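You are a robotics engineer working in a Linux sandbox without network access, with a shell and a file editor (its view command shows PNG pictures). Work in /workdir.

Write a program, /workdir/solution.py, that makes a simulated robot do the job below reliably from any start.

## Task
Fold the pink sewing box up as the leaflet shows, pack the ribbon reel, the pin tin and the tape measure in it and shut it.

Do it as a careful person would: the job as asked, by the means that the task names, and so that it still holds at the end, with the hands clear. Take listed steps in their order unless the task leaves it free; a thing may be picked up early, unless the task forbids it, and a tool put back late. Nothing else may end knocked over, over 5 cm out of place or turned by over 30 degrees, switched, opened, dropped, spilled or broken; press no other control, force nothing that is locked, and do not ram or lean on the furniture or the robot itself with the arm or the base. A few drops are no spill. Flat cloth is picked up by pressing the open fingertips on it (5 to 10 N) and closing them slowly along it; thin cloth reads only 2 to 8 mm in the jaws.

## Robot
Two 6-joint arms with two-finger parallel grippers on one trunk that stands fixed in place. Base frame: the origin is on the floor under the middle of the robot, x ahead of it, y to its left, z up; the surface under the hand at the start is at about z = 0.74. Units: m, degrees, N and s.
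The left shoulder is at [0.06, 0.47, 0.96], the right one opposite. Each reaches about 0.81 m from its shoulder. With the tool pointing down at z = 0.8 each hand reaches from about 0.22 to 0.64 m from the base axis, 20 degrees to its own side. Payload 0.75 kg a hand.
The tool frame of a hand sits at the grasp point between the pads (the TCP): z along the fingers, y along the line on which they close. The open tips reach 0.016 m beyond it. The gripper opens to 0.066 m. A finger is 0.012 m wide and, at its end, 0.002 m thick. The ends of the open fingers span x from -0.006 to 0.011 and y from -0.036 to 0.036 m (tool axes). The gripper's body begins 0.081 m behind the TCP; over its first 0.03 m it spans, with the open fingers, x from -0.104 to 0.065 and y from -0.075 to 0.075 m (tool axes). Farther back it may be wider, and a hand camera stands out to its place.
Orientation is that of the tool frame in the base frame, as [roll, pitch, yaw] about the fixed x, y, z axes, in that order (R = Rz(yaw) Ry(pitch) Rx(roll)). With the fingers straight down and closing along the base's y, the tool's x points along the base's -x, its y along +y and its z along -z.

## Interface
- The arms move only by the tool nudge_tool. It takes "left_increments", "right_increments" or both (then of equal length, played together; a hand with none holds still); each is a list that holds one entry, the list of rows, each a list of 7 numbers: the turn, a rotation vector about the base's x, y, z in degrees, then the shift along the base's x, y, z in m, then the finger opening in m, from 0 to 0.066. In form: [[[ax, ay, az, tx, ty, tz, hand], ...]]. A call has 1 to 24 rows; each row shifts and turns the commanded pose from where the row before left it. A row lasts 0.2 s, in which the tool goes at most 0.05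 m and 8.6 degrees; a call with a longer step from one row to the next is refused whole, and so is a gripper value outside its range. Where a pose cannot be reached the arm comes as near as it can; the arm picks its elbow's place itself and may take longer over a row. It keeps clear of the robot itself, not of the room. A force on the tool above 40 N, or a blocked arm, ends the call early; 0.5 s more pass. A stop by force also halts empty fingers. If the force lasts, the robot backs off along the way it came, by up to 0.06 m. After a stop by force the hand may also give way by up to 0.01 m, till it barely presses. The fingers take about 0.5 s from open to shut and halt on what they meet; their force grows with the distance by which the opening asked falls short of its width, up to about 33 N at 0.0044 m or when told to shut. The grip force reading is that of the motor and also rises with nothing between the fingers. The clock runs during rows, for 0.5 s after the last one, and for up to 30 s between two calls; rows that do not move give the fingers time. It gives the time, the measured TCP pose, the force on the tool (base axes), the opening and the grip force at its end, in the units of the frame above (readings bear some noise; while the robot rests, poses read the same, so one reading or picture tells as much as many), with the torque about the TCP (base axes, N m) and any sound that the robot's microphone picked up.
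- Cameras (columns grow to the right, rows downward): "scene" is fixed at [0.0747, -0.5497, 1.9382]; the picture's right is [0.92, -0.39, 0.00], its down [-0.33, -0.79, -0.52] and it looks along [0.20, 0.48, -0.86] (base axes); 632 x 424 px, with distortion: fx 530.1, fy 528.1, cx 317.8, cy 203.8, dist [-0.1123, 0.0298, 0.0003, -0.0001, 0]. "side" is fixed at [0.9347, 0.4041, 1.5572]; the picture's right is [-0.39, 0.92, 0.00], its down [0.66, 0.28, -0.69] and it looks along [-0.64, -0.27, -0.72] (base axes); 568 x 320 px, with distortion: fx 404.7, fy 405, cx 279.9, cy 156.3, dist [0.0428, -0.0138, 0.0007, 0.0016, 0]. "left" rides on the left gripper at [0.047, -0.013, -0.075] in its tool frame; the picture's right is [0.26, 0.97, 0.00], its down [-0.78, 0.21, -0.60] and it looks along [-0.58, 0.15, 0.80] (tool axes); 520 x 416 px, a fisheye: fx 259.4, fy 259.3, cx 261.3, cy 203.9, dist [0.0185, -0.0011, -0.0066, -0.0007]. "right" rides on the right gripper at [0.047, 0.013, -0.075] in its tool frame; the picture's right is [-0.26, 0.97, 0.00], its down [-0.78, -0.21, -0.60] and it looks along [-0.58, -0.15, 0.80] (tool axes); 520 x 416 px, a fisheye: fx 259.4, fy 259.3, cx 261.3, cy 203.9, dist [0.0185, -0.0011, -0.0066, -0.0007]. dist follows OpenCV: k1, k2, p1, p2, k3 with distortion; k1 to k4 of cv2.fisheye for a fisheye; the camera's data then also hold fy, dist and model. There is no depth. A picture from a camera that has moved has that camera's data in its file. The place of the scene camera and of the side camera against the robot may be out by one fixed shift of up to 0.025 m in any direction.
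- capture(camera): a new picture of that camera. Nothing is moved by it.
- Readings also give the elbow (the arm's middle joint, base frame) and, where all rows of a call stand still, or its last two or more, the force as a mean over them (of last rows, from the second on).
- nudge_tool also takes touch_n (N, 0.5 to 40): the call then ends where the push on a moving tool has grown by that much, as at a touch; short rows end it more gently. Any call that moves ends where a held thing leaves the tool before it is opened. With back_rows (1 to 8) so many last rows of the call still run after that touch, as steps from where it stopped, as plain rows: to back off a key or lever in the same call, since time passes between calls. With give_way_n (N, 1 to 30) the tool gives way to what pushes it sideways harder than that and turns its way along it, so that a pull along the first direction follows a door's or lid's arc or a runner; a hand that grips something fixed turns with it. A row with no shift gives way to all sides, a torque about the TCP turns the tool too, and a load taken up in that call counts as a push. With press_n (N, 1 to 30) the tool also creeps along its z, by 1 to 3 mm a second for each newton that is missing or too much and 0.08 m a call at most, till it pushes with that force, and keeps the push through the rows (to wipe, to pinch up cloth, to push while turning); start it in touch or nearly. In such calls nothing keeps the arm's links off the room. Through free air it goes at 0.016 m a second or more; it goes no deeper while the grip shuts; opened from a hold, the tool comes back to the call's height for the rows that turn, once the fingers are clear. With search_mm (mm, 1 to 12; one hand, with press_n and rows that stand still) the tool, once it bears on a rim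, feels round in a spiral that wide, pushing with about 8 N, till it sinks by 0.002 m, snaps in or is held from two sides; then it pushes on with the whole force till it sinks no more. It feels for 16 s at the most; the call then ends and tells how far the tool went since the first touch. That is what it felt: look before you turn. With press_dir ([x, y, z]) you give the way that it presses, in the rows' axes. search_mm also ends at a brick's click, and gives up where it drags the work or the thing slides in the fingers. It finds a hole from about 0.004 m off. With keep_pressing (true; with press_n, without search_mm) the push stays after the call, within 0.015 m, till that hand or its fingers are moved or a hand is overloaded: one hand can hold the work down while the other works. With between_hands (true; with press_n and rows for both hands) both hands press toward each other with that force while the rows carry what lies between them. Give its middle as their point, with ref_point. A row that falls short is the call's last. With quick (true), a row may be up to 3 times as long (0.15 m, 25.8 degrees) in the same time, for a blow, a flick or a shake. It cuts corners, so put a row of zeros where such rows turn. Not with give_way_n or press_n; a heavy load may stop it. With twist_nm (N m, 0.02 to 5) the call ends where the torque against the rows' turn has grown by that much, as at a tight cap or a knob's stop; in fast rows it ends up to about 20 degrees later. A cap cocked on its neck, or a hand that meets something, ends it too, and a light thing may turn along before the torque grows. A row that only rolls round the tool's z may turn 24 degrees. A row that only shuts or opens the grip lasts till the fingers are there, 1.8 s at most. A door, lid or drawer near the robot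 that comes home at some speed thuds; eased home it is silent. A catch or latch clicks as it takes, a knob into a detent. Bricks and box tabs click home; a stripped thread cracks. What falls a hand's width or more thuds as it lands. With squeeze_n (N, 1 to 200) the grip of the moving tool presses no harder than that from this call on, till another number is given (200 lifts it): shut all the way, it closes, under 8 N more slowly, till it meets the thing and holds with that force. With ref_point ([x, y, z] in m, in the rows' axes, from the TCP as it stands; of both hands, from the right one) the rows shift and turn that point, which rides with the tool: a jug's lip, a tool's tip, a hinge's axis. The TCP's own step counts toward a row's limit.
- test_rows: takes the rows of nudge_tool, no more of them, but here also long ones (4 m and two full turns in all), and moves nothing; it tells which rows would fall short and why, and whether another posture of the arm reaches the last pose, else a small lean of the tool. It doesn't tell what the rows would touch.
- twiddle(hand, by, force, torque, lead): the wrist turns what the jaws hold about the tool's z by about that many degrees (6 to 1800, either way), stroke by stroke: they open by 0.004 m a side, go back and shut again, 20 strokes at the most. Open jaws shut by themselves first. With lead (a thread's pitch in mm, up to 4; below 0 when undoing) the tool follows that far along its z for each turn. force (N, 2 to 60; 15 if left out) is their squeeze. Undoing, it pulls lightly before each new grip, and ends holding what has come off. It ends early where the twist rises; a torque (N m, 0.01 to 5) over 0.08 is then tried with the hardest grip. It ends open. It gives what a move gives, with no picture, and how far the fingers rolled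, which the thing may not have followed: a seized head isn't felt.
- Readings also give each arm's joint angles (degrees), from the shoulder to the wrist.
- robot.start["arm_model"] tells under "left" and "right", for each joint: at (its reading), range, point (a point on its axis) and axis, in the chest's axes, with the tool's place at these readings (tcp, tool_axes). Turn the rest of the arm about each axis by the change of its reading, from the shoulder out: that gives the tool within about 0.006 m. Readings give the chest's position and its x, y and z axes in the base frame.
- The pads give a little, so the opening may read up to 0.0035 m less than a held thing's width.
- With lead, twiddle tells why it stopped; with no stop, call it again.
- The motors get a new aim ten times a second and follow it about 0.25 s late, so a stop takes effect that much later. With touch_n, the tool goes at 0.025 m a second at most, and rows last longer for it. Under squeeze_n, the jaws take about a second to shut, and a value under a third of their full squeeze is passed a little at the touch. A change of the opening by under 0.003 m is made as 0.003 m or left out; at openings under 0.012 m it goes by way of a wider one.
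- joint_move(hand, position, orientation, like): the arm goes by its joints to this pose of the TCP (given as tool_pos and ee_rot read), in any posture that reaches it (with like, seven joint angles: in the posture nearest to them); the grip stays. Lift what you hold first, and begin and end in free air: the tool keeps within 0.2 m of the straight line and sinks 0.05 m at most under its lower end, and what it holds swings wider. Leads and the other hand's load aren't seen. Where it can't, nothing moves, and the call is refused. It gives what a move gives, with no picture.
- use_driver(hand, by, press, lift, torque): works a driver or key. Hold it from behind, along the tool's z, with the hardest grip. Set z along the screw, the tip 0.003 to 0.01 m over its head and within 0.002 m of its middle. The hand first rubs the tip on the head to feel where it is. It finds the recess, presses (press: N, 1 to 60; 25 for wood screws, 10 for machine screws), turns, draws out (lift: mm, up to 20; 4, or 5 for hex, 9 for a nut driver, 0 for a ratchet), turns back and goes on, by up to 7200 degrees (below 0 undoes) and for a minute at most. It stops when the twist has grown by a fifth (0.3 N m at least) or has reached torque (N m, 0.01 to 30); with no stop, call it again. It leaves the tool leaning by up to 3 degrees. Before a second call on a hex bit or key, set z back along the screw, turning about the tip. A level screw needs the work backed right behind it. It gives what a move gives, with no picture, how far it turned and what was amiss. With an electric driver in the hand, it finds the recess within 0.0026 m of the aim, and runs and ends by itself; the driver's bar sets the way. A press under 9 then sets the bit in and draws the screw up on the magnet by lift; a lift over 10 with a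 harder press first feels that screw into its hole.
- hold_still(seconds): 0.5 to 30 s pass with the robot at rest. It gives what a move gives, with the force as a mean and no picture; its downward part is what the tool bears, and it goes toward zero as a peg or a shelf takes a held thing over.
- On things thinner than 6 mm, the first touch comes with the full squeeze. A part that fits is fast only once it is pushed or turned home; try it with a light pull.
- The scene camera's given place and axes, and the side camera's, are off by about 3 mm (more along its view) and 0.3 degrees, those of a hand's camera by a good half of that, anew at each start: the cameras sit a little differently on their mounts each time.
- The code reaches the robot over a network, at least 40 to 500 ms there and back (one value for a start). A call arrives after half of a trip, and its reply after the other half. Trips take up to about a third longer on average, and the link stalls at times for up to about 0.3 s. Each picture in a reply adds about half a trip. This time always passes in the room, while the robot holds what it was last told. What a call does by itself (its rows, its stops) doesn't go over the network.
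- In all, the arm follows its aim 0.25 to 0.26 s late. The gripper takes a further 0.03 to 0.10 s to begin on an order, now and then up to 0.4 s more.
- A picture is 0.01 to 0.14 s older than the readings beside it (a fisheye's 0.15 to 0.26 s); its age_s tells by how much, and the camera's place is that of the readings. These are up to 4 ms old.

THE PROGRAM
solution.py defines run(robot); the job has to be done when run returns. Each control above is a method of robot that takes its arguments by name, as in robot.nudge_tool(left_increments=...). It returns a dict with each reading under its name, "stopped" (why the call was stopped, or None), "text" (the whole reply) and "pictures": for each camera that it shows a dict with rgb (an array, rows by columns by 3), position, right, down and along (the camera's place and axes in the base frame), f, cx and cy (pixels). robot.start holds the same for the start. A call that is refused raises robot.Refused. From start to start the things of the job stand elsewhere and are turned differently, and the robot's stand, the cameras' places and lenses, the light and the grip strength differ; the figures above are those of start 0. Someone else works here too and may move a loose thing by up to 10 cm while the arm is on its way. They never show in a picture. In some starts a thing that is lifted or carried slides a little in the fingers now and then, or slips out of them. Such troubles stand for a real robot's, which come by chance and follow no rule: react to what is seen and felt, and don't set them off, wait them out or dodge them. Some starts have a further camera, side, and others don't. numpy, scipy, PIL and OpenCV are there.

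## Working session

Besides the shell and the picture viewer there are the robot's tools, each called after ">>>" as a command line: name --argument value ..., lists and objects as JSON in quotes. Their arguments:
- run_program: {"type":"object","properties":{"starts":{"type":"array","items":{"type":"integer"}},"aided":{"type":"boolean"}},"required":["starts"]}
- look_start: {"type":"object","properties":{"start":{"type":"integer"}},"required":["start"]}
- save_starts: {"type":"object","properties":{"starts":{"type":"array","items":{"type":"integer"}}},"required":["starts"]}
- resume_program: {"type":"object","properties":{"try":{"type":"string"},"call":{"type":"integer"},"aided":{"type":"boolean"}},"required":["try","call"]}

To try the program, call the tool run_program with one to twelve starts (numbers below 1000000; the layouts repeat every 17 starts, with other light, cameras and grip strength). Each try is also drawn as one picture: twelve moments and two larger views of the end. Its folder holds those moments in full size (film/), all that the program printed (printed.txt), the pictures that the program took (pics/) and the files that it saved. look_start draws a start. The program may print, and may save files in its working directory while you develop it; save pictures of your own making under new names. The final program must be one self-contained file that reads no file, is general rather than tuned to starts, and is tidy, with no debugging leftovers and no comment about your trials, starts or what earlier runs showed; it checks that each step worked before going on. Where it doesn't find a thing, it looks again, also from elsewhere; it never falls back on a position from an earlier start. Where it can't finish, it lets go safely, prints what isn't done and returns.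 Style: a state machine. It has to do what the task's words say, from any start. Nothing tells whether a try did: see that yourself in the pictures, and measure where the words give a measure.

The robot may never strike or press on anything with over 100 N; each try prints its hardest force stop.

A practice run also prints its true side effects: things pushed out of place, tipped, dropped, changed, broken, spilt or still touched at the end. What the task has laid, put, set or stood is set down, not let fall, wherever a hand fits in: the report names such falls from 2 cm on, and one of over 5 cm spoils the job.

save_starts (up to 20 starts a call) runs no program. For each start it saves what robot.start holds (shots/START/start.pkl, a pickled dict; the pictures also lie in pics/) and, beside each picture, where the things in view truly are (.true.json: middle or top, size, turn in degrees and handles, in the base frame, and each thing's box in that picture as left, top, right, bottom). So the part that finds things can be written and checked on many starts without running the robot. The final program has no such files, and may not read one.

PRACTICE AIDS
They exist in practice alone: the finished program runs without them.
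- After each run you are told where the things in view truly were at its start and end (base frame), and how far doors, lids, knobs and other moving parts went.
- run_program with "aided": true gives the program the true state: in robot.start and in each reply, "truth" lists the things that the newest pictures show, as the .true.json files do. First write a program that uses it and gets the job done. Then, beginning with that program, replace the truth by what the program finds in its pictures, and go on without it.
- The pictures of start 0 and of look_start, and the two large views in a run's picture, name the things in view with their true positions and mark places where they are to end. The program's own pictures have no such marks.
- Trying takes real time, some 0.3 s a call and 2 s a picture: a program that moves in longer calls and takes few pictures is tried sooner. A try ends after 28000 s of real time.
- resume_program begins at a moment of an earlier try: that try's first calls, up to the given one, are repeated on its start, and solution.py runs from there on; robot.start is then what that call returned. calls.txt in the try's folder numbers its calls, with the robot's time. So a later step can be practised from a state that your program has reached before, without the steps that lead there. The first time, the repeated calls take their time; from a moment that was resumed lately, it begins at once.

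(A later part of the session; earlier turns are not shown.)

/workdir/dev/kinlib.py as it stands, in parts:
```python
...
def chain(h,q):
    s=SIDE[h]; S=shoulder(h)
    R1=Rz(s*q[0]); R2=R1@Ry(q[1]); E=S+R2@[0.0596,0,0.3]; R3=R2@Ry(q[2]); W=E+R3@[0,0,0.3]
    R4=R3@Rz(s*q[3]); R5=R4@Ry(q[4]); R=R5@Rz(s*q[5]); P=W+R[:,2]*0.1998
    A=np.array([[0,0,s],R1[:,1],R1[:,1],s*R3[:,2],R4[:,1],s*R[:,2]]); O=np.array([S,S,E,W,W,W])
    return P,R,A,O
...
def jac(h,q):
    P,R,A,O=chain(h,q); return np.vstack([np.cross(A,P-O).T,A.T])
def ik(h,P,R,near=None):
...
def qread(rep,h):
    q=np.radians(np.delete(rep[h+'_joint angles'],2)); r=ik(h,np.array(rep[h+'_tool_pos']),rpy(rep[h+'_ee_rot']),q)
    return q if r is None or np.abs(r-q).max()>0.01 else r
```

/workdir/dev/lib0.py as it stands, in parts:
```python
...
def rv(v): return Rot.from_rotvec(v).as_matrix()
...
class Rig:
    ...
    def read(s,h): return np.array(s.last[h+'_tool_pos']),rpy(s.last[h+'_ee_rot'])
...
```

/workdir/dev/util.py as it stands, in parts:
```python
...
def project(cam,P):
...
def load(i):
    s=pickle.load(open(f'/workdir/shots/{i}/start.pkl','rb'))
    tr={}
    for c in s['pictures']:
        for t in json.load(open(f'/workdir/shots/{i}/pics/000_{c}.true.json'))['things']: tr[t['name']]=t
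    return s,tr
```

>>> run_program --starts '[9,26,15]' --aided true

```text
start 9: the program ran to its end; ended at 137 s after 102 calls; force stops 0; side effects: none; picture: runs/003_start9/film.png
truly, at the start (base frame, m): pink sewing box middle [0.355, 0.049, 0.741], turned -3.0 degrees; ribbon reel middle [0.357, -0.297, 0.753], turned 52.0 degrees; pink sewing box inside top [0.355, 0.051, 0.743], turned -3.0 degrees; pin tin middle [0.432, -0.336, 0.753], turned 66.0 degrees; tape measure middle [0.508, -0.373, 0.753], turned 72.0 degrees; notions tray middle [0.432, -0.336, 0.744], turned 62.0 degrees; pink sewing box left side middle [0.239, 0.055, 0.741], turned to 0.0 degrees (shut 90.0, open 0.0); pink sewing box left front ear middle [0.232, -0.067, 0.741], turned to -0.0 degrees (shut 90.0, open 0.0); pink sewing box front wall middle [0.348, -0.072, 0.741], turned to -0.0 degrees (shut 90.0, open 0.0); pink sewing box wall top middle [0.347, -0.1, 0.741], turned to -0.0 degrees (shut 90.0, open 0.0); pink sewing box inner wall middle [0.346, -0.127, 0.741], turned to 0.0 degrees (shut 90.0, open 0.0); pink sewing box left back ear middle [0.245, 0.176, 0.741], turned to 0.0 degrees (shut 90.0, open 0.0); pink sewing box back wall middle [0.361, 0.17, 0.741], turned to -0.0 degrees (shut 90.0, open 0.0); pink sewing box right side middle [0.471, 0.043, 0.741], turned to 0.0 degrees (shut 90.0, open 0.0); pink sewing box right front ear middle [0.464, -0.079, 0.741], turned to -0.0 degrees (shut 90.0, open 0.0); pink sewing box right back ear middle [0.476, 0.164, 0.741], turned to 0.0 degrees (shut 90.0, open 0.0)
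truly, at the end (base frame, m): pink sewing box middle [0.355, 0.049, 0.741], turned -3.0 degrees; ribbon reel middle [0.357, -0.297, 0.753], turned 52.0 degrees; pink sewing box inside top [0.355, 0.051, 0.743], turned -3.0 degrees; pin tin middle [0.432, -0.336, 0.753], turned 66.0 degrees; tape measure middle [0.508, -0.373, 0.753], turned 72.0 degrees; pink sewing box right lid wing middle [0.473, 0.284, 0.741], turned to 0.0 degrees (shut 90.0, open 0.0); pink sewing box right back ear middle [0.476, 0.164, 0.741], turned to 0.0 degrees (shut 90.0, open 0.0); pink sewing box right front ear middle [0.464, -0.079, 0.741], turned to -0.0 degrees (shut 90.0, open 0.0); pink sewing box right side middle [0.471, 0.043, 0.741], turned to 0.0 degrees (shut 90.0, open 0.0); pink sewing box lid middle [0.367, 0.286, 0.741], turned to 0.0 degrees (shut 90.0, open 0.0); sewing box leaflet middle [0.679, 0.109, 0.873], turned -106.0 degrees; pink sewing box back wall middle [0.361, 0.17, 0.741], turned to -0.0 degrees (shut 90.0, open 0.0); pink sewing box front wall middle [0.348, -0.072, 0.741], turned to -0.0 degrees (shut 90.0, open 0.0); pink sewing box wall top middle [0.347, -0.1, 0.741], turned to -0.0 degrees (shut 90.0, open 0.0); pink sewing box inner wall middle [0.346, -0.127, 0.741], turned to 0.0 degrees (shut 90.0, open 0.0); pink sewing box lid flap middle [0.372, 0.397, 0.741], turned to 0.0 degrees (shut 90.0, open 0.0)
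truly, parts that move: pink sewing box left side turns from 90 (shut) to 0 (open) degrees: 0 at the start, 0 to 0 on the way, 0 at the end; pink sewing box left front ear turns from 90 (shut) to 0 (open) degrees: -0 at the start, -0 to -0 on the way, -0 at the end; pink sewing box front wall turns from 90 (shut) to 0 (open) degrees: -0 at the start, -0 to -0 on the way, -0 at the end; pink sewing box wall top turns from 90 (shut) to 0 (open) degrees: -0 at the start, -0 to -0 on the way, -0 at the end; pink sewing box inner wall turns from 90 (shut) to 0 (open) degrees: 0 at the start, 0 to 0 on the way, 0 at the end; pink sewing box left back ear turns from 90 (shut) to 0 (open) degrees: 0 at the start, 0 to 0 on the way, 0 at the end; pink sewing box back wall turns from 90 (shut) to 0 (open) degrees: -0 at the start, -0 to -0 on the way, -0 at the end; pink sewing box right side turns from 90 (shut) to 0 (open) degrees: 0 at the start, 0 to 0 on the way, 0 at the end
5, 106.2075,  57.6349,  30.0954,   2.3604])}
chest axes: [[1.0, 0.0, 0.0], [0.0, 1.0, 0.0], [0.0, 0.0, 1.0]]
1 t=26.7 l p [0.3612 0.1504 0.8721] err [ 1.   1.5 11.1] [-1.2 -0.2  0.5] F [2.3, 0.9, 3.3] q [31.6, 16.6, 0.0, 117.2, 60.9, 41.0, -17.3] o 0.066
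1 t=26.7 r p [ 0.3507 -0.051   0.8658] err [ 0.9 -0.1  4.8] [-0.  -0.4 -0.7] F [2.3, 1.6, 4.4] q [45.9, 23.6, 0.0, 106.3, 56.7, 29.6, 3.8] o 0.066
2 {'left': array([ 31.2922,   7.8588, 122.5238,  44.4014,  25.5221, -68.3115]), 'right': array([ 49.6352,  18.1014, 106.8741,  12.0261,  20.6635, -17.3168])}
chest axes: [[1.0, 0.0, 0.0], [0.0, 1.0, 0.0], [0.0, 0.0, 1.0]]
2 t=50.6 l p [0.3922 0.1997 0.8887] err [-0.6  2.5 -2.3] [-0.1  2.3 -0.6] F [9.8, -4.8, -1.8] q [30.2, 8.6, 0.0, 121.5, 44.1, 28.6, -68.3] o 0.066
2 t=50.6 r p [ 0.3774 -0.0751  0.8752] err [ -1.3  -2.7 -15.8] [-0.8  1.7  0.2] F [9.1, 9.4, -3.4] q [49.2, 19.9, 0.0, 107.0, 14.8, 20.7, -20.0] o 0.066
3 {'left': array([ 33.9865,  14.868 , 118.4758,  -8.1891,  27.2326,   7.6303]), 'right': array([ 52.3234,  24.2998, 106.2075, -30.3744,  25.0209,  50.2563])}
chest axes: [[1.0, 0.0, 0.0], [0.0, 1.0, 0.0], [0.0, 0.0, 1.0]]
3 t=75.0 l p [0.412  0.2496 0.8478] err [-3.4  3.5  6.8] [-0.9  0.4 -0.3] F [-7.5, 6.0, -0.1] q [33.2, 13.2, 0.0, 119.3, -5.1, 27.9, 4.1] o 0.066
3 t=75.0 r p [ 0.395  -0.106   0.8432] err [-2.1 -2.6  2.2] [ 0.1 -0.4  0. ] F [-1.2, -3.7, 1.8] q [52.4, 23.5, 0.0, 107.2, -31.5, 24.7, 51.4] o 0.066
4 {'left': array([  29.5172,   22.5439,  127.0074,  101.1329,   42.1412, -142.6267]), 'right': array([  49.594 ,   30.5516,  110.2399,  118.0498,   25.2921, -137.0735])}
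chest axes: [[1.0, 0.0, 0.0], [0.0, 1.0, 0.0], [0.0, 0.0, 1.0]]
4 t=98.2 l p [0.4134 0.2046 0.8713] err [53.2 55.7 30.3] [14.7  5.6 26.7] F [2.8, -2.6, 0.1] q [29.4, 11.4, 0.0, 124.8, 66.1, 18.3, -86.2] o 0.066
4 t=98.2 r p [ 0.4011 -0.0631  0.8676] err [ 49.2 -52.2  26.6] [ -8.8   6.3 -28.3] F [4.2, 6.1, 0.4] q [50.0, 22.7, 0.0, 110.0, 0.3, 3.0, 1.9] o 0.066
5 {'left': array([ 36.5169,  -2.0353, 105.8998,   3.7951,  72.7238,  62.4974]), 'right': array([51.7121,  8.3267, 94.0329,  7.0542, 64.1926, 82.3872])}
chest axes: [[1.0, 0.0, 0.0], [0.0, 1.0, 0.0], [0.0, 0.0, 1.0]]
5 t=117.8 l p [0.4451 0.2294 0.8917] err [109.6 -20.9 -99.3] [ -1.5 -45.1 -74.5] F [0.2, 0.7, -4.0] q [26.0, 9.8, 0.0, 121.9, 51.8, 17.4, -72.7] o 0.066
5 t=117.8 r p [ 0.4504 -0.077   0.8931] err [133.7  32.2 -97.9] [ -8.5 -60.9  70.4] F [2.2, 3.2, -3.1] q [44.5, 22.7, 0.0, 107.1, 79.0, 2.0, -84.5] o 0.066

start 26: the program ran to its end; ended at 180 s after 102 calls; force stops 0; side effects: none; picture: runs/003_start26/film.png
truly, at the start (base frame, m): pink sewing box middle [0.355, 0.049, 0.741], turned -3.0 degrees; ribbon reel middle [0.357, -0.297, 0.753], turned 52.0 degrees; pink sewing box inside top [0.355, 0.051, 0.743], turned -3.0 degrees; pin tin middle [0.432, -0.336, 0.753], turned 66.0 degrees; tape measure middle [0.508, -0.373, 0.753], turned 72.0 degrees; pink sewing box left side middle [0.239, 0.055, 0.741], turned to 0.0 degrees (shut 90.0, open 0.0); pink sewing box left front ear middle [0.232, -0.067, 0.741], turned to -0.0 degrees (shut 90.0, open 0.0); pink sewing box front wall middle [0.348, -0.072, 0.741], turned to -0.0 degrees (shut 90.0, open 0.0); pink sewing box wall top middle [0.347, -0.1, 0.741], turned to -0.0 degrees (shut 90.0, open 0.0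); pink sewing box inner wall middle [0.346, -0.127, 0.741], turned to 0.0 degrees (shut 90.0, open 0.0); pink sewing box left back ear middle [0.245, 0.176, 0.741], turned to 0.0 degrees (shut 90.0, open 0.0); pink sewing box right side middle [0.471, 0.043, 0.741], turned to 0.0 degrees (shut 90.0, open 0.0); pink sewing box right front ear middle [0.464, -0.079, 0.741], turned to -0.0 degrees (shut 90.0, open 0.0); pink sewing box back wall middle [0.361, 0.17, 0.741], turned to -0.0 degrees (shut 90.0, open 0.0); notions tray middle [0.432, -0.336, 0.744], turned 62.0 degrees; pink sewing box right back ear middle [0.476, 0.164, 0.741], turned to 0.0 degrees (shut 90.0, open 0.0)
truly, at the end (base frame, m): pink sewing box middle [0.355, 0.049, 0.741], turned -3.0 degrees; ribbon reel middle [0.357, -0.297, 0.753], turned 52.0 degrees; pink sewing box inside top [0.355, 0.051, 0.743], turned -3.0 degrees; pin tin middle [0.432, -0.336, 0.753], turned 66.0 degrees; tape measure middle [0.508, -0.373, 0.753], turned 72.0 degrees; pink sewing box right lid wing middle [0.473, 0.284, 0.741], turned to 0.0 degrees (shut 90.0, open 0.0); pink sewing box right back ear middle [0.476, 0.164, 0.741], turned to 0.0 degrees (shut 90.0, open 0.0); pink sewing box right front ear middle [0.464, -0.079, 0.741], turned to -0.0 degrees (shut 90.0, open 0.0); pink sewing box lid middle [0.367, 0.286, 0.741], turned to 0.0 degrees (shut 90.0, open 0.0); pink sewing box right side middle [0.471, 0.043, 0.741], turned to 0.0 degrees (shut 90.0, open 0.0); sewing box leaflet middle [0.679, 0.109, 0.873], turned -106.0 degrees; pink sewing box back wall middle [0.361, 0.17, 0.741], turned to -0.0 degrees (shut 90.0, open 0.0); pink sewing box front wall middle [0.348, -0.072, 0.741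], turned to -0.0 degrees (shut 90.0, open 0.0); pink sewing box wall top middle [0.347, -0.1, 0.741], turned to -0.0 degrees (shut 90.0, open 0.0); pink sewing box inner wall middle [0.346, -0.127, 0.741], turned to 0.0 degrees (shut 90.0, open 0.0); pink sewing box lid flap middle [0.372, 0.397, 0.741], turned to 0.0 degrees (shut 90.0, open 0.0)
truly, parts that move: pink sewing box left side turns from 90 (shut) to 0 (open) degrees: 0 at the start, 0 to 0 on the way, 0 at the end; pink sewing box left front ear turns from 90 (shut) to 0 (open) degrees: -0 at the start, -0 to -0 on the way, -0 at the end; pink sewing box front wall turns from 90 (shut) to 0 (open) degrees: -0 at the start, -0 to -0 on the way, -0 at the end; pink sewing box wall top turns from 90 (shut) to 0 (open) degrees: -0 at the start, -0 to -0 on the way, -0 at the end; pink sewing box inner wall turns from 90 (shut) to 0 (open) degrees: 0 at the start, 0 to 0 on the way, 0 at the end; pink sewing box left back ear turns from 90 (shut) to 0 (open) degrees: 0 at the start, 0 to 0 on the way, 0 at the end; pink sewing box right side turns from 90 (shut) to 0 (open) degrees: 0 at the start, 0 to 0 on the way, 0 at the end; pink sewing box right front ear turns from 90 (shut) to 0 (open) degrees: -0 at the start, -0 to -0 on the way, -0 at the end
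  57.6349,  30.0954,   2.3604])}
chest axes: [[1.0, 0.0, 0.0], [0.0, 1.0, 0.0], [0.0, 0.0, 1.0]]
1 t=34.0 l p [0.3606 0.146  0.874 ] err [ 0.4 -2.9 13. ] [-1.2 -0.4  0.6] F [2.3, 0.0, 5.0] q [32.3, 16.6, 0.0, 116.8, 60.8, 40.6, -16.5] o 0.0659
1 t=34.0 r p [ 0.3507 -0.0497  0.8672] err [0.9 1.2 6.2] [ 0.2 -0.8 -0.7] F [2.1, 0.2, 3.8] q [46.1, 23.4, 0.0, 106.4, 56.9, 29.2, 3.5] o 0.0659
2 {'left': array([ 31.2922,   7.8588, 122.5238,  44.4014,  25.5221, -68.3115]), 'right': array([ 49.6352,  18.1014, 106.8741,  12.0261,  20.6635, -17.3168])}
chest axes: [[1.0, 0.0, 0.0], [0.0, 1.0, 0.0], [0.0, 0.0, 1.0]]
2 t=65.0 l p [0.3926 0.197  0.8896] err [-0.2 -0.2 -1.4] [-0.3  2.7 -0.3] F [10.5, -4.5, -2.9] q [30.4, 8.9, 0.0, 121.0, 43.9, 28.8, -67.3] o 0.0659
2 t=65.0 r p [ 0.3771 -0.0741  0.8769] err [ -1.6  -1.7 -14.1] [-0.6  1.7  0. ] F [8.4, 9.2, -2.2] q [49.2, 19.7, 0.0, 107.0, 14.8, 20.7, -19.8] o 0.0659
3 {'left': array([ 33.9865,  14.868 , 118.4758,  -8.1891,  27.2326,   7.6303]), 'right': array([ 52.3234,  24.2998, 106.2075, -30.3744,  25.0209,  50.2563])}
chest axes: [[1.0, 0.0, 0.0], [0.0, 1.0, 0.0], [0.0, 0.0, 1.0]]
3 t=96.3 l p [0.4128 0.2485 0.8469] err [-2.6  2.4  5.9] [-1.   0.8 -0.4] F [-7.6, 6.2, 0.3] q [33.1, 13.6, 0.0, 118.9, -4.5, 28.0, 3.5] o 0.0659
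3 t=96.3 r p [ 0.3973 -0.1045  0.8467] err [ 0.2 -1.1  5.7] [ 0.9 -0.9  0.2] F [1.5, 2.0, 3.1] q [52.2, 23.3, 0.0, 107.2, -31.8, 24.0, 51.5] o 0.0659
4 {'left': array([  29.5172,   22.5439,  127.0074,  101.1329,   42.1412, -142.6267]), 'right': array([  49.594 ,   30.5516,  110.2399,  118.0498,   25.2921, -137.0735])}
chest axes: [[1.0, 0.0, 0.0], [0.0, 1.0, 0.0], [0.0, 0.0, 1.0]]
4 t=126.3 l p [0.4151 0.2047 0.8721] err [54.9 55.8 31.1] [14.8  5.8 26.7] F [3.3, -3.4, -0.5] q [29.3, 11.5, 0.0, 124.4, 65.2, 18.5, -85.3] o 0.0659
4 t=126.3 r p [ 0.4014 -0.0642  0.8696] err [ 49.5 -53.3  28.6] [ -8.2   6.2 -28.8] F [3.4, 4.7, 1.1] q [50.1, 22.3, 0.0, 110.5, -8.1, 2.3, 10.7] o 0.0659
5 {'left': array([ 36.5169,  -2.0353, 105.8998,   3.7951,  72.7238,  62.4974]), 'right': array([51.7121,  8.3267, 94.0329,  7.0542, 64.1926, 82.3872])}
chest axes: [[1.0, 0.0, 0.0], [0.0, 1.0, 0.0], [0.0, 0.0, 1.0]]
5 t=153.6 l p [0.4459 0.2276 0.8916] err [110.4 -22.7 -99.4] [ -1.5 -45.  -74.7] F [-0.6, 1.1, -4.9] q [26.3, 10.1, 0.0, 121.5, 51.3, 17.4, -72.2] o 0.0659
5 t=153.6 r p [ 0.4502 -0.0748  0.897 ] err [133.5  34.4 -94. ] [ -8.2 -61.1  70.3] F [3.1, 3.1, -4.3] q [44.6, 22.4, 0.0, 106.8, 73.7, 2.2, -79.0] o 0.0659

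start 15: the program ran to its end; ended at 154 s after 102 calls; force stops 0; side effects: none; picture: runs/003_start15/film.png
truly, at the start (base frame, m): pink sewing box middle [0.404, 0.082, 0.741], turned -2.0 degrees; ribbon reel middle [0.492, -0.251, 0.753], turned -86.0 degrees; pink sewing box inside top [0.404, 0.084, 0.743], turned -2.0 degrees; pin tin middle [0.409, -0.272, 0.753], turned -72.0 degrees; tape measure middle [0.328, -0.295, 0.753], turned -66.0 degrees; pink sewing box left side middle [0.287, 0.086, 0.741], turned to 0.0 degrees (shut 90.0, open 0.0); notions tray middle [0.409, -0.272, 0.744], turned -76.0 degrees; pink sewing box left front ear middle [0.283, -0.037, 0.741], turned to -0.0 degrees (shut 90.0, open 0.0); pink sewing box front wall middle [0.399, -0.039, 0.741], turned to -0.0 degrees (shut 90.0, open 0.0); pink sewing box wall top middle [0.399, -0.067, 0.741], turned to -0.0 degrees (shut 90.0, open 0.0); pink sewing box left back ear middle [0.292, 0.206, 0.741], turned to 0.0 degrees (shut 90.0, open 0.0); pink sewing box inner wall middle [0.398, -0.095, 0.741], turned to 0.0 degrees (shut 90.0, open 0.0); pink sewing box back wall middle [0.408, 0.203, 0.741], turned to -0.0 degrees (shut 90.0, open 0.0); pink sewing box right side middle [0.52, 0.078, 0.741], turned to 0.0 degrees (shut 90.0, open 0.0); pink sewing box right front ear middle [0.515, -0.044, 0.741], turned to -0.0 degrees (shut 90.0, open 0.0); black test lead middle [0.717, -0.45, 0.758]
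truly, at the end (base frame, m): pink sewing box middle [0.404, 0.082, 0.741], turned -2.0 degrees; ribbon reel middle [0.492, -0.251, 0.753], turned -86.0 degrees; pink sewing box inside top [0.404, 0.084, 0.743], turned -2.0 degrees; pin tin middle [0.409, -0.272, 0.753], turned -72.0 degrees; tape measure middle [0.328, -0.295, 0.753], turned -66.0 degrees; pink sewing box inner wall middle [0.398, -0.095, 0.741], turned to 0.0 degrees (shut 90.0, open 0.0); pink sewing box wall top middle [0.399, -0.067, 0.741], turned to -0.0 degrees (shut 90.0, open 0.0); pink sewing box front wall middle [0.399, -0.039, 0.741], turned to -0.0 degrees (shut 90.0, open 0.0); pink sewing box lid middle [0.411, 0.319, 0.741], turned to 0.0 degrees (shut 90.0, open 0.0); pink sewing box right front ear middle [0.515, -0.044, 0.741], turned to -0.0 degrees (shut 90.0, open 0.0); pink sewing box back wall middle [0.408, 0.203, 0.741], turned to -0.0 degrees (shut 90.0, open 0.0); pink sewing box right lid wing middle [0.518, 0.319, 0.741], turned to 0.0 degrees (shut 90.0, open 0.0); pink sewing box left front ear middle [0.283, -0.037, 0.741], turned to -0.0 degrees (shut 90.0, open 0.0); pink sewing box left lid wing middle [0.305, 0.326, 0.741], turned to 0.0 degrees (shut 90.0, open 0.0); pink sewing box lid flap middle [0.415, 0.43, 0.741], turned to 0.0 degrees (shut 90.0, open 0.0); pink sewing box right back ear middle [0.523, 0.199, 0.741], turned to 0.0 degrees (shut 90.0, open 0.0)
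truly, parts that move: pink sewing box left side turns from 90 (shut) to 0 (open) degrees: 0 at the start, 0 to 0 on the way, 0 at the end; pink sewing box left front ear turns from 90 (shut) to 0 (open) degrees: -0 at the start, -0 to -0 on the way, -0 at the end; pink sewing box front wall turns from 90 (shut) to 0 (open) degrees: -0 at the start, -0 to -0 on the way, -0 at the end; pink sewing box wall top turns from 90 (shut) to 0 (open) degrees: -0 at the start, -0 to -0 on the way, -0 at the end; pink sewing box left back ear turns from 90 (shut) to 0 (open) degrees: 0 at the start, 0 to 0 on the way, 0 at the end; pink sewing box inner wall turns from 90 (shut) to 0 (open) degrees: 0 at the start, 0 to 0 on the way, 0 at the end; pink sewing box back wall turns from 90 (shut) to 0 (open) degrees: -0 at the start, -0 to -0 on the way, -0 at the end; pink sewing box right side turns from 90 (shut) to 0 (open) degrees: 0 at the start, 0 to 0 on the way, 0 at the end
43.9304, 33.4342, 89.5818, 48.8501, 36.4228, 10.8027])}
chest axes: [[1.0, 0.0, 0.0], [0.0, 1.0, 0.0], [0.0, 0.0, 1.0]]
1 t=28.4 l p [0.4071 0.1838 0.8698] err [-0.4  1.9  8.8] [-0.8 -0.3  0.5] F [3.2, 0.1, 4.9] q [24.0, 20.2, 0.0, 111.7, 56.8, 46.1, -18.1] o 0.066
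1 t=28.4 r p [ 0.3998 -0.0198  0.864 ] err [-0.7 -1.9  3. ] [-0.3 -0.6 -0.7] F [2.2, 2.2, 4.1] q [44.2, 32.5, 0.0, 90.5, 48.0, 35.4, 11.8] o 0.066
2 {'left': array([ 22.9734,  11.6505, 116.938 ,  44.9054,  30.7716, -74.159 ]), 'right': array([ 47.2068,  27.5539,  91.0742,  13.4519,  27.4985, -20.8543])}
chest axes: [[1.0, 0.0, 0.0], [0.0, 1.0, 0.0], [0.0, 0.0, 1.0]]
2 t=54.4 l p [0.4363 0.2338 0.8863] err [-2.9  2.9 -4.7] [-0.3  2.4 -0.6] F [11.0, -3.3, -2.8] q [22.0, 12.5, 0.0, 116.4, 44.8, 33.4, -74.2] o 0.066
2 t=54.4 r p [ 0.4284 -0.0446  0.8697] err [ -1.4  -5.6 -21.3] [-1.1  1.9 -0.1] F [10.3, 9.4, -4.3] q [46.7, 29.3, 0.0, 91.8, 15.3, 27.2, -22.6] o 0.066
3 {'left': array([ 25.9471,  18.1147, 113.1469,  -2.8002,  28.811 ,  -3.8363]), 'right': array([ 49.6262,  33.0138,  90.3663, -21.5156,  30.1619,  37.7712])}
chest axes: [[1.0, 0.0, 0.0], [0.0, 1.0, 0.0], [0.0, 0.0, 1.0]]
3 t=80.2 l p [0.4562 0.285  0.8474] err [-4.7  4.9  6.4] [-0.7  0.8 -0.2] F [-7.2, 4.2, 1.3] q [25.0, 16.5, 0.0, 114.0, 0.0, 30.0, -7.1] o 0.066
3 t=80.2 r p [ 0.4475 -0.0733  0.8434] err [-1.2 -3.6  2.4] [ 0.8 -0.9 -0. ] F [1.1, -0.3, 3.1] q [49.5, 31.9, 0.0, 92.4, -23.1, 28.3, 39.4] o 0.066
4 {'left': array([  21.2061,   25.3668,  121.0556,   91.2647,   45.6586, -137.5455]), 'right': array([  47.1543,   38.1685,   94.526 ,   97.5038,   25.064 , -117.182 ])}
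chest axes: [[1.0, 0.0, 0.0], [0.0, 1.0, 0.0], [0.0, 0.0, 1.0]]
4 t=106.5 l p [0.4049 0.1869 0.8485] err [-2.6  5.   7.5] [-0.2  1.2 -0.8] F [-6.3, 2.7, 3.3] q [20.2, 24.1, 0.0, 121.1, 88.0, 47.1, -134.5] o 0.066
4 t=106.5 r p [0.3984 0.0158 0.8387] err [-3.5 -6.2 -2.3] [ 0.2  0.4 -0.1] F [-6.6, -6.4, 5.5] q [46.9, 37.6, 0.0, 96.4, 99.9, 25.6, -119.7] o 0.066
5 {'left': array([ 28.0619,   1.7665, 101.3306,   4.2033,  73.9957,  55.005 ]), 'right': array([49.0097, 19.5086, 77.9383,  7.6945, 69.5328, 79.1392])}
chest axes: [[1.0, 0.0, 0.0], [0.0, 1.0, 0.0], [0.0, 0.0, 1.0]]
5 t=132.4 l p [0.379  0.2856 0.9993] err [-2.   2.7  8.3] [-0.4 -0.8 -0.1] F [-9.4, 4.1, -4.4] q [27.9, 0.4, 0.0, 101.5, 4.2, 74.5, 54.7] o 0.066
5 t=132.4 r p [ 0.366  -0.0801  0.9735] err [ -2.4  -3.2 -17.5] [-2.6  0.3  0.4] F [-1.7, -1.7, -6.7] q [49.6, 20.7, 0.0, 79.0, 6.2, 69.4, 79.5] o 0.066
```

```bash
cd /workdir; cat > dev/an2.py <<'E'
exec(open('/workdir/dev/lib0.py').read()); exec(open('/workdir/dev/kinlib.py').read())
for run,ks in (('003_start9','0123'),('003_start26','0123'),('003_start15','012345')):
    data=pickle.load(open(f'/workdir/runs/{run}/data.pkl','rb'))
    for h in ('left','right'):
        E=[];T=[];D=[];Q=[]; prev=None
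        for tag,cmd,rep in data:
            q=qread(rep,h)
            if tag[0] in ks and prev is not None:
                qc=ik(h,*cmd[h],q)
                if qc is not None:
                    tau=jac(h,q).T@np.r_[rep[h+'_wrist_force'],rep[h+'_moment']]
                    E.append(np.degrees(qc-q)); T.append(tau); D.append(np.degrees(q-prev)); Q.append(q)
            prev=q
        E,T,D,Q=map(np.array,(E,T,D,Q))
        print(run,h,len(E))
        for j in range(6):
            m=np.abs(D[:,j])>0.4
            A=np.c_[np.sign(D[m,j]),np.ones(m.sum())]
            x=np.linalg.lstsq(A,E[m,j],rcond=None)[0]; r=E[m,j]-A@x
            y=np.linalg.lstsq(A,T[m,j],rcond=None)[0]; r2=T[m,j]-A@y
            B=np.c_[T[:,j],np.ones(len(T))]; z=np.linalg.lstsq(B,E[:,j],rcond=None)[0]; r3=E[:,j]-B@z
            print(f'  j{j} play {x[0]:.2f} off {x[1]:.2f} sd {r.std():.2f} | fric {y[0]:.2f} off {y[1]:.2f} sd {r2.std():.2f} | deg/Nm {z[0]:.2f} off {z[1]:.2f} sd {r3.std():.2f}')
E
python3 dev/an2.py
```

```text
003_start9 left 44
  j0 play 0.13 off 0.74 sd 0.23 | fric -0.18 off 0.03 sd 0.43 | deg/Nm -0.08 off 0.74 sd 0.26
  j1 play 1.02 off 0.51 sd 0.30 | fric -1.12 off 0.58 sd 1.02 | deg/Nm -0.50 off 0.81 sd 0.66
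  j2 play 0.23 off -0.10 sd 0.52 | fric -2.26 off 0.08 sd 0.82 | deg/Nm -0.14 off -0.13 sd 0.45
  j3 play 0.22 off -1.35 sd 1.48 | fric 0.01 off -0.02 sd 0.27 | deg/Nm -0.95 off -1.34 sd 1.48
  j4 play 0.34 off -1.26 sd 0.81 | fric 0.18 off -0.10 sd 0.96 | deg/Nm 0.04 off -1.34 sd 0.91
  j5 play 0.18 off 1.48 sd 1.74 | fric -0.01 off -0.00 sd 0.05 | deg/Nm 8.98 off 1.41 sd 1.70
003_start9 right 44
  j0 play 0.13 off -0.07 sd 0.25 | fric -0.12 off -0.08 sd 0.44 | deg/Nm -0.02 off -0.06 sd 0.27
  j1 play 1.13 off -0.44 sd 0.16 | fric -1.62 off 0.77 sd 1.17 | deg/Nm -0.44 off -0.13 sd 0.63
  j2 play 0.42 off -0.86 sd 0.28 | fric -2.53 off 0.31 sd 0.82 | deg/Nm -0.16 off -0.78 sd 0.27
  j3 play 0.18 off -0.28 sd 1.36 | fric -0.04 off -0.02 sd 0.24 | deg/Nm 0.30 off -0.18 sd 1.33
  j4 play 0.20 off 0.63 sd 0.37 | fric -0.13 off 0.02 sd 1.14 | deg/Nm -0.05 off 0.63 sd 0.40
  j5 play -0.38 off 0.06 sd 1.30 | fric -0.01 off 0.01 sd 0.05 | deg/Nm 3.08 off 0.06 sd 1.34
003_start26 left 44
  j0 play 0.13 off 0.51 sd 0.25 | fric -0.15 off -0.02 sd 0.43 | deg/Nm -0.03 off 0.51 sd 0.28
  j1 play 1.07 off 0.41 sd 0.28 | fric -1.29 off 0.63 sd 1.04 | deg/Nm -0.52 off 0.69 sd 0.61
  j2 play 0.18 off 0.23 sd 0.53 | fric -2.39 off 0.20 sd 0.66 | deg/Nm -0.12 off 0.23 sd 0.54
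  j3 play 0.20 off -1.29 sd 1.62 | fric -0.00 off -0.05 sd 0.30 | deg/Nm -0.51 off -1.24 sd 1.62
  j4 play 0.19 off -1.47 sd 0.97 | fric 0.12 off -0.08 sd 1.00 | deg/Nm 0.01 off -1.43 sd 0.98
  j5 play 0.13 off 1.18 sd 1.96 | fric -0.01 off -0.01 sd 0.06 | deg/Nm 2.00 off 1.03 sd 1.87
003_start26 right 44
  j0 play 0.14 off -0.12 sd 0.30 | fric -0.14 off 0.05 sd 0.43 | deg/Nm -0.05 off -0.11 sd 0.33
  j1 play 1.13 off -0.23 sd 0.22 | fric -1.53 off 0.88 sd 1.11 | deg/Nm -0.47 off 0.15 sd 0.65
  j2 play 0.45 off -0.92 sd 0.45 | fric -2.28 off 0.50 sd 1.30 | deg/Nm -0.14 off -0.80 sd 0.50
  j3 play 0.15 off 0.04 sd 1.52 | fric -0.01 off -0.00 sd 0.25 | deg/Nm -0.24 off 0.11 sd 1.49
  j4 play 0.26 off 0.67 sd 0.47 | fric -0.03 off 0.02 sd 1.09 | deg/Nm -0.09 off 0.66 sd 0.49
  j5 play -0.24 off -0.18 sd 1.62 | fric -0.01 off 0.00 sd 0.05 | deg/Nm 6.63 off -0.22 sd 1.49
003_start15 left 66
  j0 play 0.12 off 0.61 sd 0.24 | fric -0.19 off 0.05 sd 0.52 | deg/Nm -0.12 off 0.62 sd 0.26
  j1 play 1.00 off 0.45 sd 0.39 | fric -1.21 off 0.49 sd 1.06 | deg/Nm -0.49 off 0.71 sd 0.62
  j2 play 0.30 off -0.16 sd 0.56 | fric -2.14 off 0.34 sd 1.16 | deg/Nm -0.14 off -0.12 sd 0.54
  j3 play 0.35 off -0.34 sd 1.89 | fric 0.05 off -0.04 sd 0.37 | deg/Nm -0.67 off -0.30 sd 1.88
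  j4 play 0.24 off -1.21 sd 0.75 | fric -0.08 off -0.09 sd 1.12 | deg/Nm 0.01 off -1.23 sd 0.78
  j5 play 0.15 off 0.30 sd 1.97 | fric -0.01 off -0.01 sd 0.04 | deg/Nm 2.40 off 0.25 sd 2.00
003_start15 right 66
  j0 play 0.14 off -0.06 sd 0.30 | fric -0.17 off 0.01 sd 0.48 | deg/Nm -0.10 off -0.03 sd 0.32
  j1 play 1.26 off -0.35 sd 0.23 | fric -1.78 off 0.69 sd 1.13 | deg/Nm -0.47 off 0.00 sd 0.68
  j2 play 0.26 off -1.44 sd 0.56 | fric -2.05 off 0.17 sd 1.26 | deg/Nm -0.14 off -1.38 sd 0.49
  j3 play -0.14 off -0.19 sd 1.65 | fric 0.00 off -0.06 sd 0.25 | deg/Nm 0.25 off -0.04 sd 1.63
  j4 play 0.22 off 0.48 sd 0.86 | fric -0.17 off -0.07 sd 1.20 | deg/Nm -0.02 off 0.52 sd 0.88
  j5 play -0.23 off 0.39 sd 1.64 | fric -0.01 off -0.00 sd 0.05 | deg/Nm 0.31 off 0.33 sd 1.62
```

```bash
cd /workdir; cat > dev/an2.py <<'E'
exec(open('/workdir/dev/lib0.py').read()); exec(open('/workdir/dev/kinlib.py').read())
from scipy.optimize import least_squares
def grav(h,q):
    P,R,A,O=chain(h,q); E,W=O[2],O[3]; S=O[0]
    pts=[(S+0.7*(E-S),0.8,2),(E+0.4*(W-E),0.8,3),(W+0.09*R[:,2]-0.01*R[:,0],0.8,6)]
    t=np.zeros(6)
    for p,m,n in pts:
        t[:n]+=np.cross(A[:n],p-O[:n])@np.array([0,0,-9.81*m])
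    return t
for run,ks in (('003_start9','0123'),('003_start26','0123'),('003_start15','012345')):
    data=pickle.load(open(f'/workdir/runs/{run}/data.pkl','rb'))
    for h in ('left','right'):
        L=[]; prev=None
        for tag,cmd,rep in data:
            q=qread(rep,h)
            if tag[0] in ks and prev is not None and ik(h,*cmd[h],q) is not None: L.append((cmd[h],q,np.degrees(q-prev),grav(h,q),np.array(rep[h+'_wrist_force']),np.array(rep[h+'_moment'])))
            prev=q
        D=np.array([l[2] for l in L]); G=np.array([l[3] for l in L]); M=np.abs(D)>0.4
        def res(x):
            E=np.array([np.degrees(ik(h,l[0][0]+x[:3]/1000,rv(np.radians(x[3:6]))@l[0][1],l[1])-l[1]) for l in L])
            return (E-np.sign(D)*x[6:12]+G*x[12:18])*M
        r=least_squares(lambda x:np.r_[res(x).ravel(),x[12:18]*0.01],np.zeros(18),loss='soft_l1',f_scale=0.2); x=r.x
        print(run,h,'dp',x[:3].round(1),'dR',x[3:6].round(2),'play',x[6:12].round(2),'sag',x[12:].round(2),'sd',res(x).std(0).round(2))
        T=np.array([jac(h,l[1])[:3].T@l[4] for l in L]); T2=np.array([jac(h,l[1])[3:].T@l[5] for l in L])
        Fs=np.array([l[4] for l in L]); Ms=np.array([l[5] for l in L]); Js=[jac(h,l[1]) for l in L]; ok=M.all(1)
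        A=np.vstack([np.linalg.pinv(J[:3].T)*np.sign(d) for J,d,o in zip(Js,D,ok) if o]); f=np.linalg.lstsq(A,Fs[ok].ravel(),rcond=None)[0]; print('   pinv',f.round(2),(Fs[ok].ravel()-A@f).std().round(2))
        A=np.vstack([np.linalg.pinv(J[:3,:3].T)*np.sign(d[:3]) for J,d,o in zip(Js,D,ok) if o]); f=np.linalg.lstsq(A,Fs[ok].ravel(),rcond=None)[0]; print('   3j',f.round(2),(Fs[ok].ravel()-A@f).std().round(2))
        A=np.vstack([np.linalg.pinv(J.T)[:3]*np.sign(d) for J,d,o in zip(Js,D,ok) if o]); f=np.linalg.lstsq(A,Fs[ok].ravel(),rcond=None)[0]; print('   6j',f.round(2),(Fs[ok].ravel()-A@f).std().round(2))
E
python3 dev/an2.py
```

```text
003_start9 left dp [-11.5   7.4  -1.9] dR [-0.16  1.97 -0.25] play [ 0.18  1.13  0.26  0.05  0.18 -0.07] sag [-0.    0.12 -0.66  1.47  1.59 15.98] sd [0.23 0.39 0.31 0.45 0.5  0.56]
   pinv [-0.31 -1.44 -1.87 -0.35  0.83  0.  ] 1.87
   3j [-0.28 -1.54 -1.3 ] 1.98
   6j [-0.24 -1.77 -1.25  0.06 -0.2  -0.01] 1.01
003_start9 right dp [1.5 4.  4. ] dR [ 1.2  -1.12  0.7 ] play [ 0.14  1.06  0.38  0.07  0.15 -0.14] sag [-0.    0.1   0.27  8.55  2.65 62.4 ] sd [0.23 0.11 0.23 0.8  0.52 0.53]
   pinv [-0.25 -2.04 -2.06 -0.12  0.18  0.  ] 1.87
   3j [-0.23 -1.83 -1.49] 1.99
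   6j [-0.22 -1.75 -1.3   0.06 -0.03  0.05] 1.47
003_start26 left dp [-12.9   6.6  -2.1] dR [ 0.13  2.5  -0.37] play [ 0.19  1.17  0.2   0.07  0.03 -0.06] sag [-0.    0.11 -0.67 -0.89 -0.61  4.86] sd [0.25 0.41 0.35 0.51 0.73 0.57]
   pinv [-0.32 -1.08 -2.01 -0.3   1.35  0.  ] 1.98
   3j [-0.24 -1.48 -1.53] 2.2
   6j [-0.22 -1.77 -1.4  -0.07 -0.27  0.03] 0.73
003_start26 right dp [ 1.9  3.6 10. ] dR [ 1.34 -1.83  1.13] play [0.17 1.   0.46 0.15 0.2  0.12] sag [-0.    0.18  0.25  7.74  2.02 77.6 ] sd [0.29 0.17 0.26 0.92 0.61 0.48]
   pinv [-0.31 -2.16 -1.88 -0.47 -0.09  0.  ] 2.6
   3j [-0.3  -1.99 -1.42] 2.59
   6j [-0.21 -1.98 -1.21 -0.01  0.05 -0.09] 2.19
003_start15 left dp [-3.2  2.2  3.7] dR [-0.39  1.04 -0.79] play [0.14 1.03 0.33 0.11 0.25 0.01] sag [ 0.    0.01  0.06 -1.1  -0.39 -3.39] sd [0.2  0.36 0.45 0.8  0.65 0.65]
   pinv [-0.06 -1.68 -1.84 -0.44  0.43 -0.  ] 2.72
   3j [-0.12 -1.53 -1.31] 2.74
   6j [-0.27 -1.66 -1.19 -0.04 -0.25  0.15] 2.21
003_start15 right dp [-3.3 -3.6 15.2] dR [ 0.91 -1.65  0.67] play [ 0.19  1.18  0.43 -0.12  0.21  0.06] sag [-0.    0.4  -0.16  0.72 -0.59 47.11] sd [0.26 0.16 0.22 0.98 0.43 0.54]
   pinv [-0.18 -2.43 -2.03 -0.03  0.76 -0.  ] 2.22
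   3j [-0.2  -2.27 -1.45] 2.17
   6j [-0.21 -2.23 -1.23 -0.08 -0.47 -0.01] 1.74
```

```bash
cd /workdir; cat > dev/an3.py <<'E'
exec(open('/workdir/dev/lib0.py').read()); exec(open('/workdir/dev/kinlib.py').read())
np.set_printoptions(precision=2,suppress=True,linewidth=220,formatter={'float':lambda x:f'{x:6.2f}'})
data=pickle.load(open(f'/workdir/runs/003_start15/data.pkl','rb'))
h='left'; prev=None
for tag,cmd,rep in data:
    q=qread(rep,h)
    if prev is not None and tag[0] in '015':
        qc=ik(h,*cmd[h],q); tau=jac(h,q).T@np.r_[rep[h+'_wrist_force'],rep[h+'_moment']]
        print(f'{tag:4}',np.degrees(q-prev),np.degrees(qc-q),np.array(rep[h+'_wrist_force']),np.array(rep[h+'_moment']))
    prev=q
E
python3 dev/an3.py
```

```text
0go  [-41.64 -18.48  46.97  11.22 -31.76 -47.76] [  0.54   0.17   0.46  -0.76  -1.11   0.53] [  6.10  -3.80   4.10] [  0.13   0.23  -0.06]
0_0  [ -3.19   0.98   2.61   2.98  -2.51  -2.26] [  0.34   1.31   0.20  -0.58  -0.92   0.20] [  2.20  -1.20   5.10] [  0.12   0.21  -0.07]
0_1  [  0.89  -3.37   0.01  -0.49   3.47   4.25] [  0.68  -0.52  -0.06  -0.84  -0.31   0.86] [  8.60  -3.30  -2.20] [  0.01  -0.24   0.00]
0_2  [  4.17  -0.02   0.94  -5.51  -4.04   0.18] [  0.73   0.11   0.35  -1.16  -0.99   0.95] [  8.10  -2.20   1.70] [  0.04   0.21   0.03]
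0_3  [  0.58  -0.02   0.10   0.10  -0.09   0.53] [  0.63   0.87  -0.46  -0.89  -0.68   1.17] [ -2.80   2.30  -1.10] [ -0.02   0.02  -0.03]
0_4  [ -4.05   0.05  -0.10   5.80   4.63  -5.76] [  0.52  -0.23   0.10  -0.95  -0.56   0.42] [  5.70  -3.20  -2.00] [  0.00  -0.26   0.05]
0_5  [  3.24   4.24   0.01   0.19  -0.06   5.82] [  0.70   1.45  -0.25  -0.75  -0.64   0.89] [ -0.10   0.60   3.30] [  0.12   0.17  -0.10]
0_6  [ -4.80  -4.08  -4.99  -4.72  -3.19  -0.33] [  0.48  -0.86  -0.57  -1.16  -0.84   0.91] [ -0.40  -1.30  -5.30] [  0.01   0.24   0.01]
0_7  [  1.09   4.13  -0.61   5.09   2.96  -5.08] [  0.69   1.04  -0.62  -0.77  -0.48   0.74] [ -9.80   2.20  -1.40] [  0.04  -0.17  -0.01]
0_8  [  4.95   0.05   5.49  -0.36   1.25   5.72] [  0.67   1.21  -0.01  -0.84  -0.53   0.48] [  2.20  -0.90   4.10] [ -0.02   0.14  -0.04]
0_9  [ -5.80  -4.01  -5.57  -5.50  -5.60  -6.33] [  0.48  -0.77  -0.44  -1.33  -0.93   0.81] [  3.70  -1.00  -2.80] [  0.02   0.26   0.02]
1go  [  6.75  14.75  10.01  47.98 -17.13 -28.75] [  0.41   1.42  -0.65  -0.56  -0.40   0.06] [  3.20   0.10   4.90] [ -0.04   0.15  -0.18]
1_0  [ -1.27   2.63   3.59  -2.70   2.88   2.68] [  0.14   1.64  -0.90  -1.02  -0.01   0.20] [  1.50  -2.00   3.30] [  0.06  -0.13   0.13]
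1_1  [ -1.59  -2.21  -0.06   4.23  -0.35  -4.49] [  0.11  -0.62  -1.03  -0.27  -0.68  -0.27] [  2.00  -1.10  -6.00] [ -0.06   0.16  -0.18]
1_2  [  1.16   1.46  -0.44  -3.19   0.27  -0.35] [  0.61   1.56  -1.40  -0.62  -0.43  -0.05] [ -8.90   3.10   2.00] [  0.02  -0.14   0.18]
1_3  [ -1.27   0.80   0.16   3.86  -5.26   0.01] [  0.15   1.50  -0.78  -0.58  -0.52   0.31] [  0.80  -0.30   2.10] [ -0.09   0.17  -0.09]
1_4  [  4.56   0.05  -5.53  -4.83   0.64  -0.18] [  0.47   0.71  -1.40  -0.84  -0.32   0.13] [ -7.10   3.90  -0.50] [  0.00  -0.24   0.19]
1_5  [ -3.93  -3.80  -0.22   4.49   4.06   0.44] [  0.08  -0.69  -1.11  -0.20  -0.23  -0.30] [ -1.70  -0.50  -7.40] [  0.10  -0.19   0.14]
1_6  [  0.08  -0.02  -0.03  -4.70  -4.86  -1.60] [  0.55   0.39  -0.77  -1.17  -0.82   0.46] [  0.40   1.20  -0.60] [ -0.12   0.23  -0.07]
1_7  [  5.06   3.24   4.47   5.37   0.58   4.75] [  0.49   1.78  -0.93  -0.62  -0.27   0.55] [  3.20  -1.40   3.70] [  0.06  -0.06   0.00]
1_8  [  0.07   0.48   1.37   0.50   4.81   1.80] [  0.54   1.79  -0.95  -0.60  -0.15  -0.01] [  2.40  -1.20   2.50] [  0.10  -0.20   0.06]
1_9  [ -5.64  -3.52  -5.71  -5.91  -5.37  -6.25] [  0.18  -0.69  -1.24  -0.69  -0.78   0.23] [  0.80  -1.50  -5.20] [  0.02   0.11  -0.13]
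5go  [ 10.03 -22.68 -16.53 -80.33  30.16 191.19] [  0.22   1.42  -0.15   0.02  -0.43   0.30] [ -9.40   4.10  -4.40] [ -0.06  -0.27   0.00]
5_0  [  2.99   3.19   1.98  -1.87  -1.56   2.66] [  0.36   1.58   0.69   0.06  -1.25   0.01] [  1.20  -0.30   4.90] [  0.08   0.23   0.00]
5_1  [ -5.01   0.01   0.10  -0.19   0.34   0.64] [  0.34   0.43   0.35  -0.28  -0.96   0.43] [  1.10  -1.50  -0.40] [  0.01   0.02   0.03]
5_2  [ -1.36  -0.05   0.41   3.73   4.12  -5.21] [  0.21   1.40   0.81   0.24  -0.88  -0.07] [  2.20  -1.80   2.10] [ -0.03  -0.22   0.04]
5_3  [  0.58   0.04  -0.35  -4.85   0.02  -0.12] [  0.57   1.01  -0.03  -0.28  -1.04   0.22] [ -6.50   3.70  -3.60] [ -0.05  -0.01   0.06]
5_4  [  0.56   0.36  -5.59   0.51  -4.46  -0.55] [  0.39   1.26  -0.13  -0.11  -0.95  -0.05] [ -9.20   4.30  -2.70] [  0.16   0.15   0.01]
5_5  [  4.20  -3.94   5.72   0.77   4.75   4.16] [  0.56  -0.39   1.02   0.08  -0.91   0.29] [ 10.60  -4.90  -0.40] [ -0.06  -0.27  -0.02]
5_6  [  0.78  -0.96  -0.98  -0.93   0.01   0.92] [  0.43  -0.47   0.15  -0.01  -1.26   0.12] [  0.50   0.50  -6.10] [ -0.03   0.08   0.03]
5_7  [ -0.66   3.87  -3.95   1.17  -4.67  -0.05] [  0.16   1.18  -0.07  -0.13  -1.03   0.18] [ -9.20   4.40  -2.20] [  0.19   0.20  -0.01]
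5_8  [  0.73   0.40   4.92   4.39   4.78   0.61] [  0.40   1.49   0.57   0.29  -0.76   0.24] [  2.90   0.80   2.80] [  0.01  -0.18  -0.05]
5_9  [ -5.85  -3.81  -5.58  -5.28  -5.92  -5.95] [  0.25  -0.69   0.15  -0.43  -0.84   0.19] [  2.80  -1.90  -2.60] [  0.13   0.19   0.04]
```

```bash
cd /workdir; python3 - <<'E'
import sys; sys.path.insert(0,'/workdir/dev')
from util import *
np.set_printoptions(precision=2,suppress=True,linewidth=220)
def ch(cam,P):
    uv=project(cam,P); h,w=cam['rgb'].shape[:2]; ok=(uv[:,0]>0)&(uv[:,0]<w-1)&(uv[:,1]>0)&(uv[:,1]<h-1)
    c=cv2.blur(cam['rgb'],(3,3))[uv[ok,1].astype(int),uv[ok,0].astype(int)].astype(float)+4
    c=c[c.max(1)>90]
    if len(c)<5: return np.full(3,np.nan)
    return np.median(np.c_[np.log(c[:,0]/c[:,1]),np.log(c[:,2]/c[:,1]),c[:,0]/100],0)
for i in range(0,17):
    s,tr=load(i); b=tr['pink sewing box']; c=np.array(b['centre']); yaw=np.radians(b['yaw'])
    R=np.array([[np.cos(yaw),np.sin(yaw),0],[-np.sin(yaw),np.cos(yaw),0],[0,0,1]])
    g=np.array([[u,v,0] for u in np.linspace(-.06,.06,7) for v in np.linspace(-.1,.25,15)])
    t=np.array([[u,v,0] for u in np.linspace(0,.15,7) for v in np.linspace(.41,.45,5)]+[[u,v,0] for u in np.linspace(.13,.2,7) for v in np.linspace(-.25,-.2,5)])
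    print(i,*[f"{k[:2]} {ch(s['pictures'][k],c+g@R)}{ch(s['pictures'][k],c+t@R)[:2]}" for k in ('scene','side','left','right')])
E
```

```text
0 sc [0.25 0.09 1.91][ 0.01 -0.09] si [0.34 0.02 2.15][ 0.1  -0.18] le [0.35 0.01 1.76][ 0.1  -0.17] ri [0.39 0.01 1.17][nan nan]
1 sc [0.32 0.02 1.95][ 0.07 -0.17] si [0.32 0.03 1.89][ 0.08 -0.16] le [0.29 0.03 2.15][ 0.05 -0.16] ri [0.33 0.01 1.97][nan nan]
2 sc [0.29 0.05 2.33][ 0.06 -0.14] si [0.3  0.02 2.41][ 0.08 -0.16] le [0.3  0.02 2.43][ 0.07 -0.19] ri [ 0.37 -0.02  2.07][ 0.14 -0.22]
3 sc [0.26 0.07 2.31][ 0.04 -0.11] si [0.23 0.1  2.41][ 0.01 -0.08] le [0.22 0.09 2.48][ 0.03 -0.09] ri [0.18 0.13 2.35][-0.03 -0.05]
4 sc [0.28 0.01 2.21][ 0.05 -0.16] si [0.29 0.02 2.44][ 0.07 -0.17] le [0.28 0.02 2.3 ][ 0.07 -0.16] ri [nan nan nan][ 0.06 -0.1 ]
5 sc [ 0.34 -0.02  2.4 ][ 0.12 -0.2 ] si [ 0.34 -0.03  2.21][ 0.11 -0.22] le [0.32 0.01 2.4 ][ 0.09 -0.16] ri [ 0.33 -0.01  1.98][nan nan]
6 sc [0.27 0.07 1.98][ 0.02 -0.11] si [0.3  0.06 2.13][ 0.06 -0.12] le [0.3  0.05 2.05][ 0.06 -0.12] ri [0.25 0.07 2.43][ 0.04 -0.08]
7 sc [0.33 0.05 2.35][ 0.09 -0.14] si [0.28 0.02 2.3 ][ 0.04 -0.16] le [0.23 0.07 2.2 ][ 0.   -0.12] ri [0.29 0.01 2.49][nan nan]
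8 sc [0.28 0.02 2.43][ 0.06 -0.17] si [0.31 0.01 2.55][ 0.09 -0.18] le [0.28 0.02 2.39][ 0.05 -0.16] ri [0.29 0.01 2.53][nan nan]
9 sc [0.31 0.02 2.28][ 0.08 -0.17] si [0.34 0.   2.31][ 0.11 -0.19] le [0.34 0.   2.08][ 0.1  -0.18] ri [ 0.4  -0.04  2.34][nan nan]
10 sc [0.28 0.06 2.21][ 0.05 -0.13] si [0.27 0.06 2.14][ 0.03 -0.13] le [0.35 0.01 2.43][ 0.11 -0.17] ri [0.26 0.06 2.02][ 0.01 -0.11]
11 sc [0.32 0.09 1.96][ 0.09 -0.11] si [0.32 0.07 2.23][ 0.09 -0.13] le [0.26 0.11 2.09][ 0.02 -0.08] ri [0.27 0.1  2.27][ 0.06 -0.1 ]
12 sc [0.3  0.01 2.21][ 0.06 -0.18] si [0.3  0.01 2.19][ 0.08 -0.19] le [0.33 0.   2.51][ 0.09 -0.18] ri [ 0.34 -0.02  2.39][nan nan]
13 sc [ 0.35 -0.01  2.21][ 0.11 -0.15] si [ 0.36 -0.02  2.21][ 0.13 -0.15] le [ 0.39 -0.03  2.29][ 0.16 -0.22] ri [0.32 0.03 2.01][nan nan]
14 sc [0.29 0.05 2.29][ 0.07 -0.14] si [ 0.31 -0.01  2.41][ 0.09 -0.2 ] le [0.28 0.04 2.31][ 0.06 -0.15] ri [0.24 0.05 2.37][ 0.02 -0.14]
15 sc [0.29 0.09 2.03][ 0.05 -0.1 ] si [0.27 0.06 2.05][ 0.03 -0.13] le [0.25 0.08 2.34][ 0.01 -0.11] ri [0.24 0.08 2.05][ 0.   -0.09]
16 sc [0.31 0.05 2.19][ 0.06 -0.12] si [0.34 0.01 2.42][ 0.1  -0.18] le [0.29 0.07 2.53][ 0.   -0.02] ri [ 0.03 -0.04  1.45][ 0.08 -0.16]
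```

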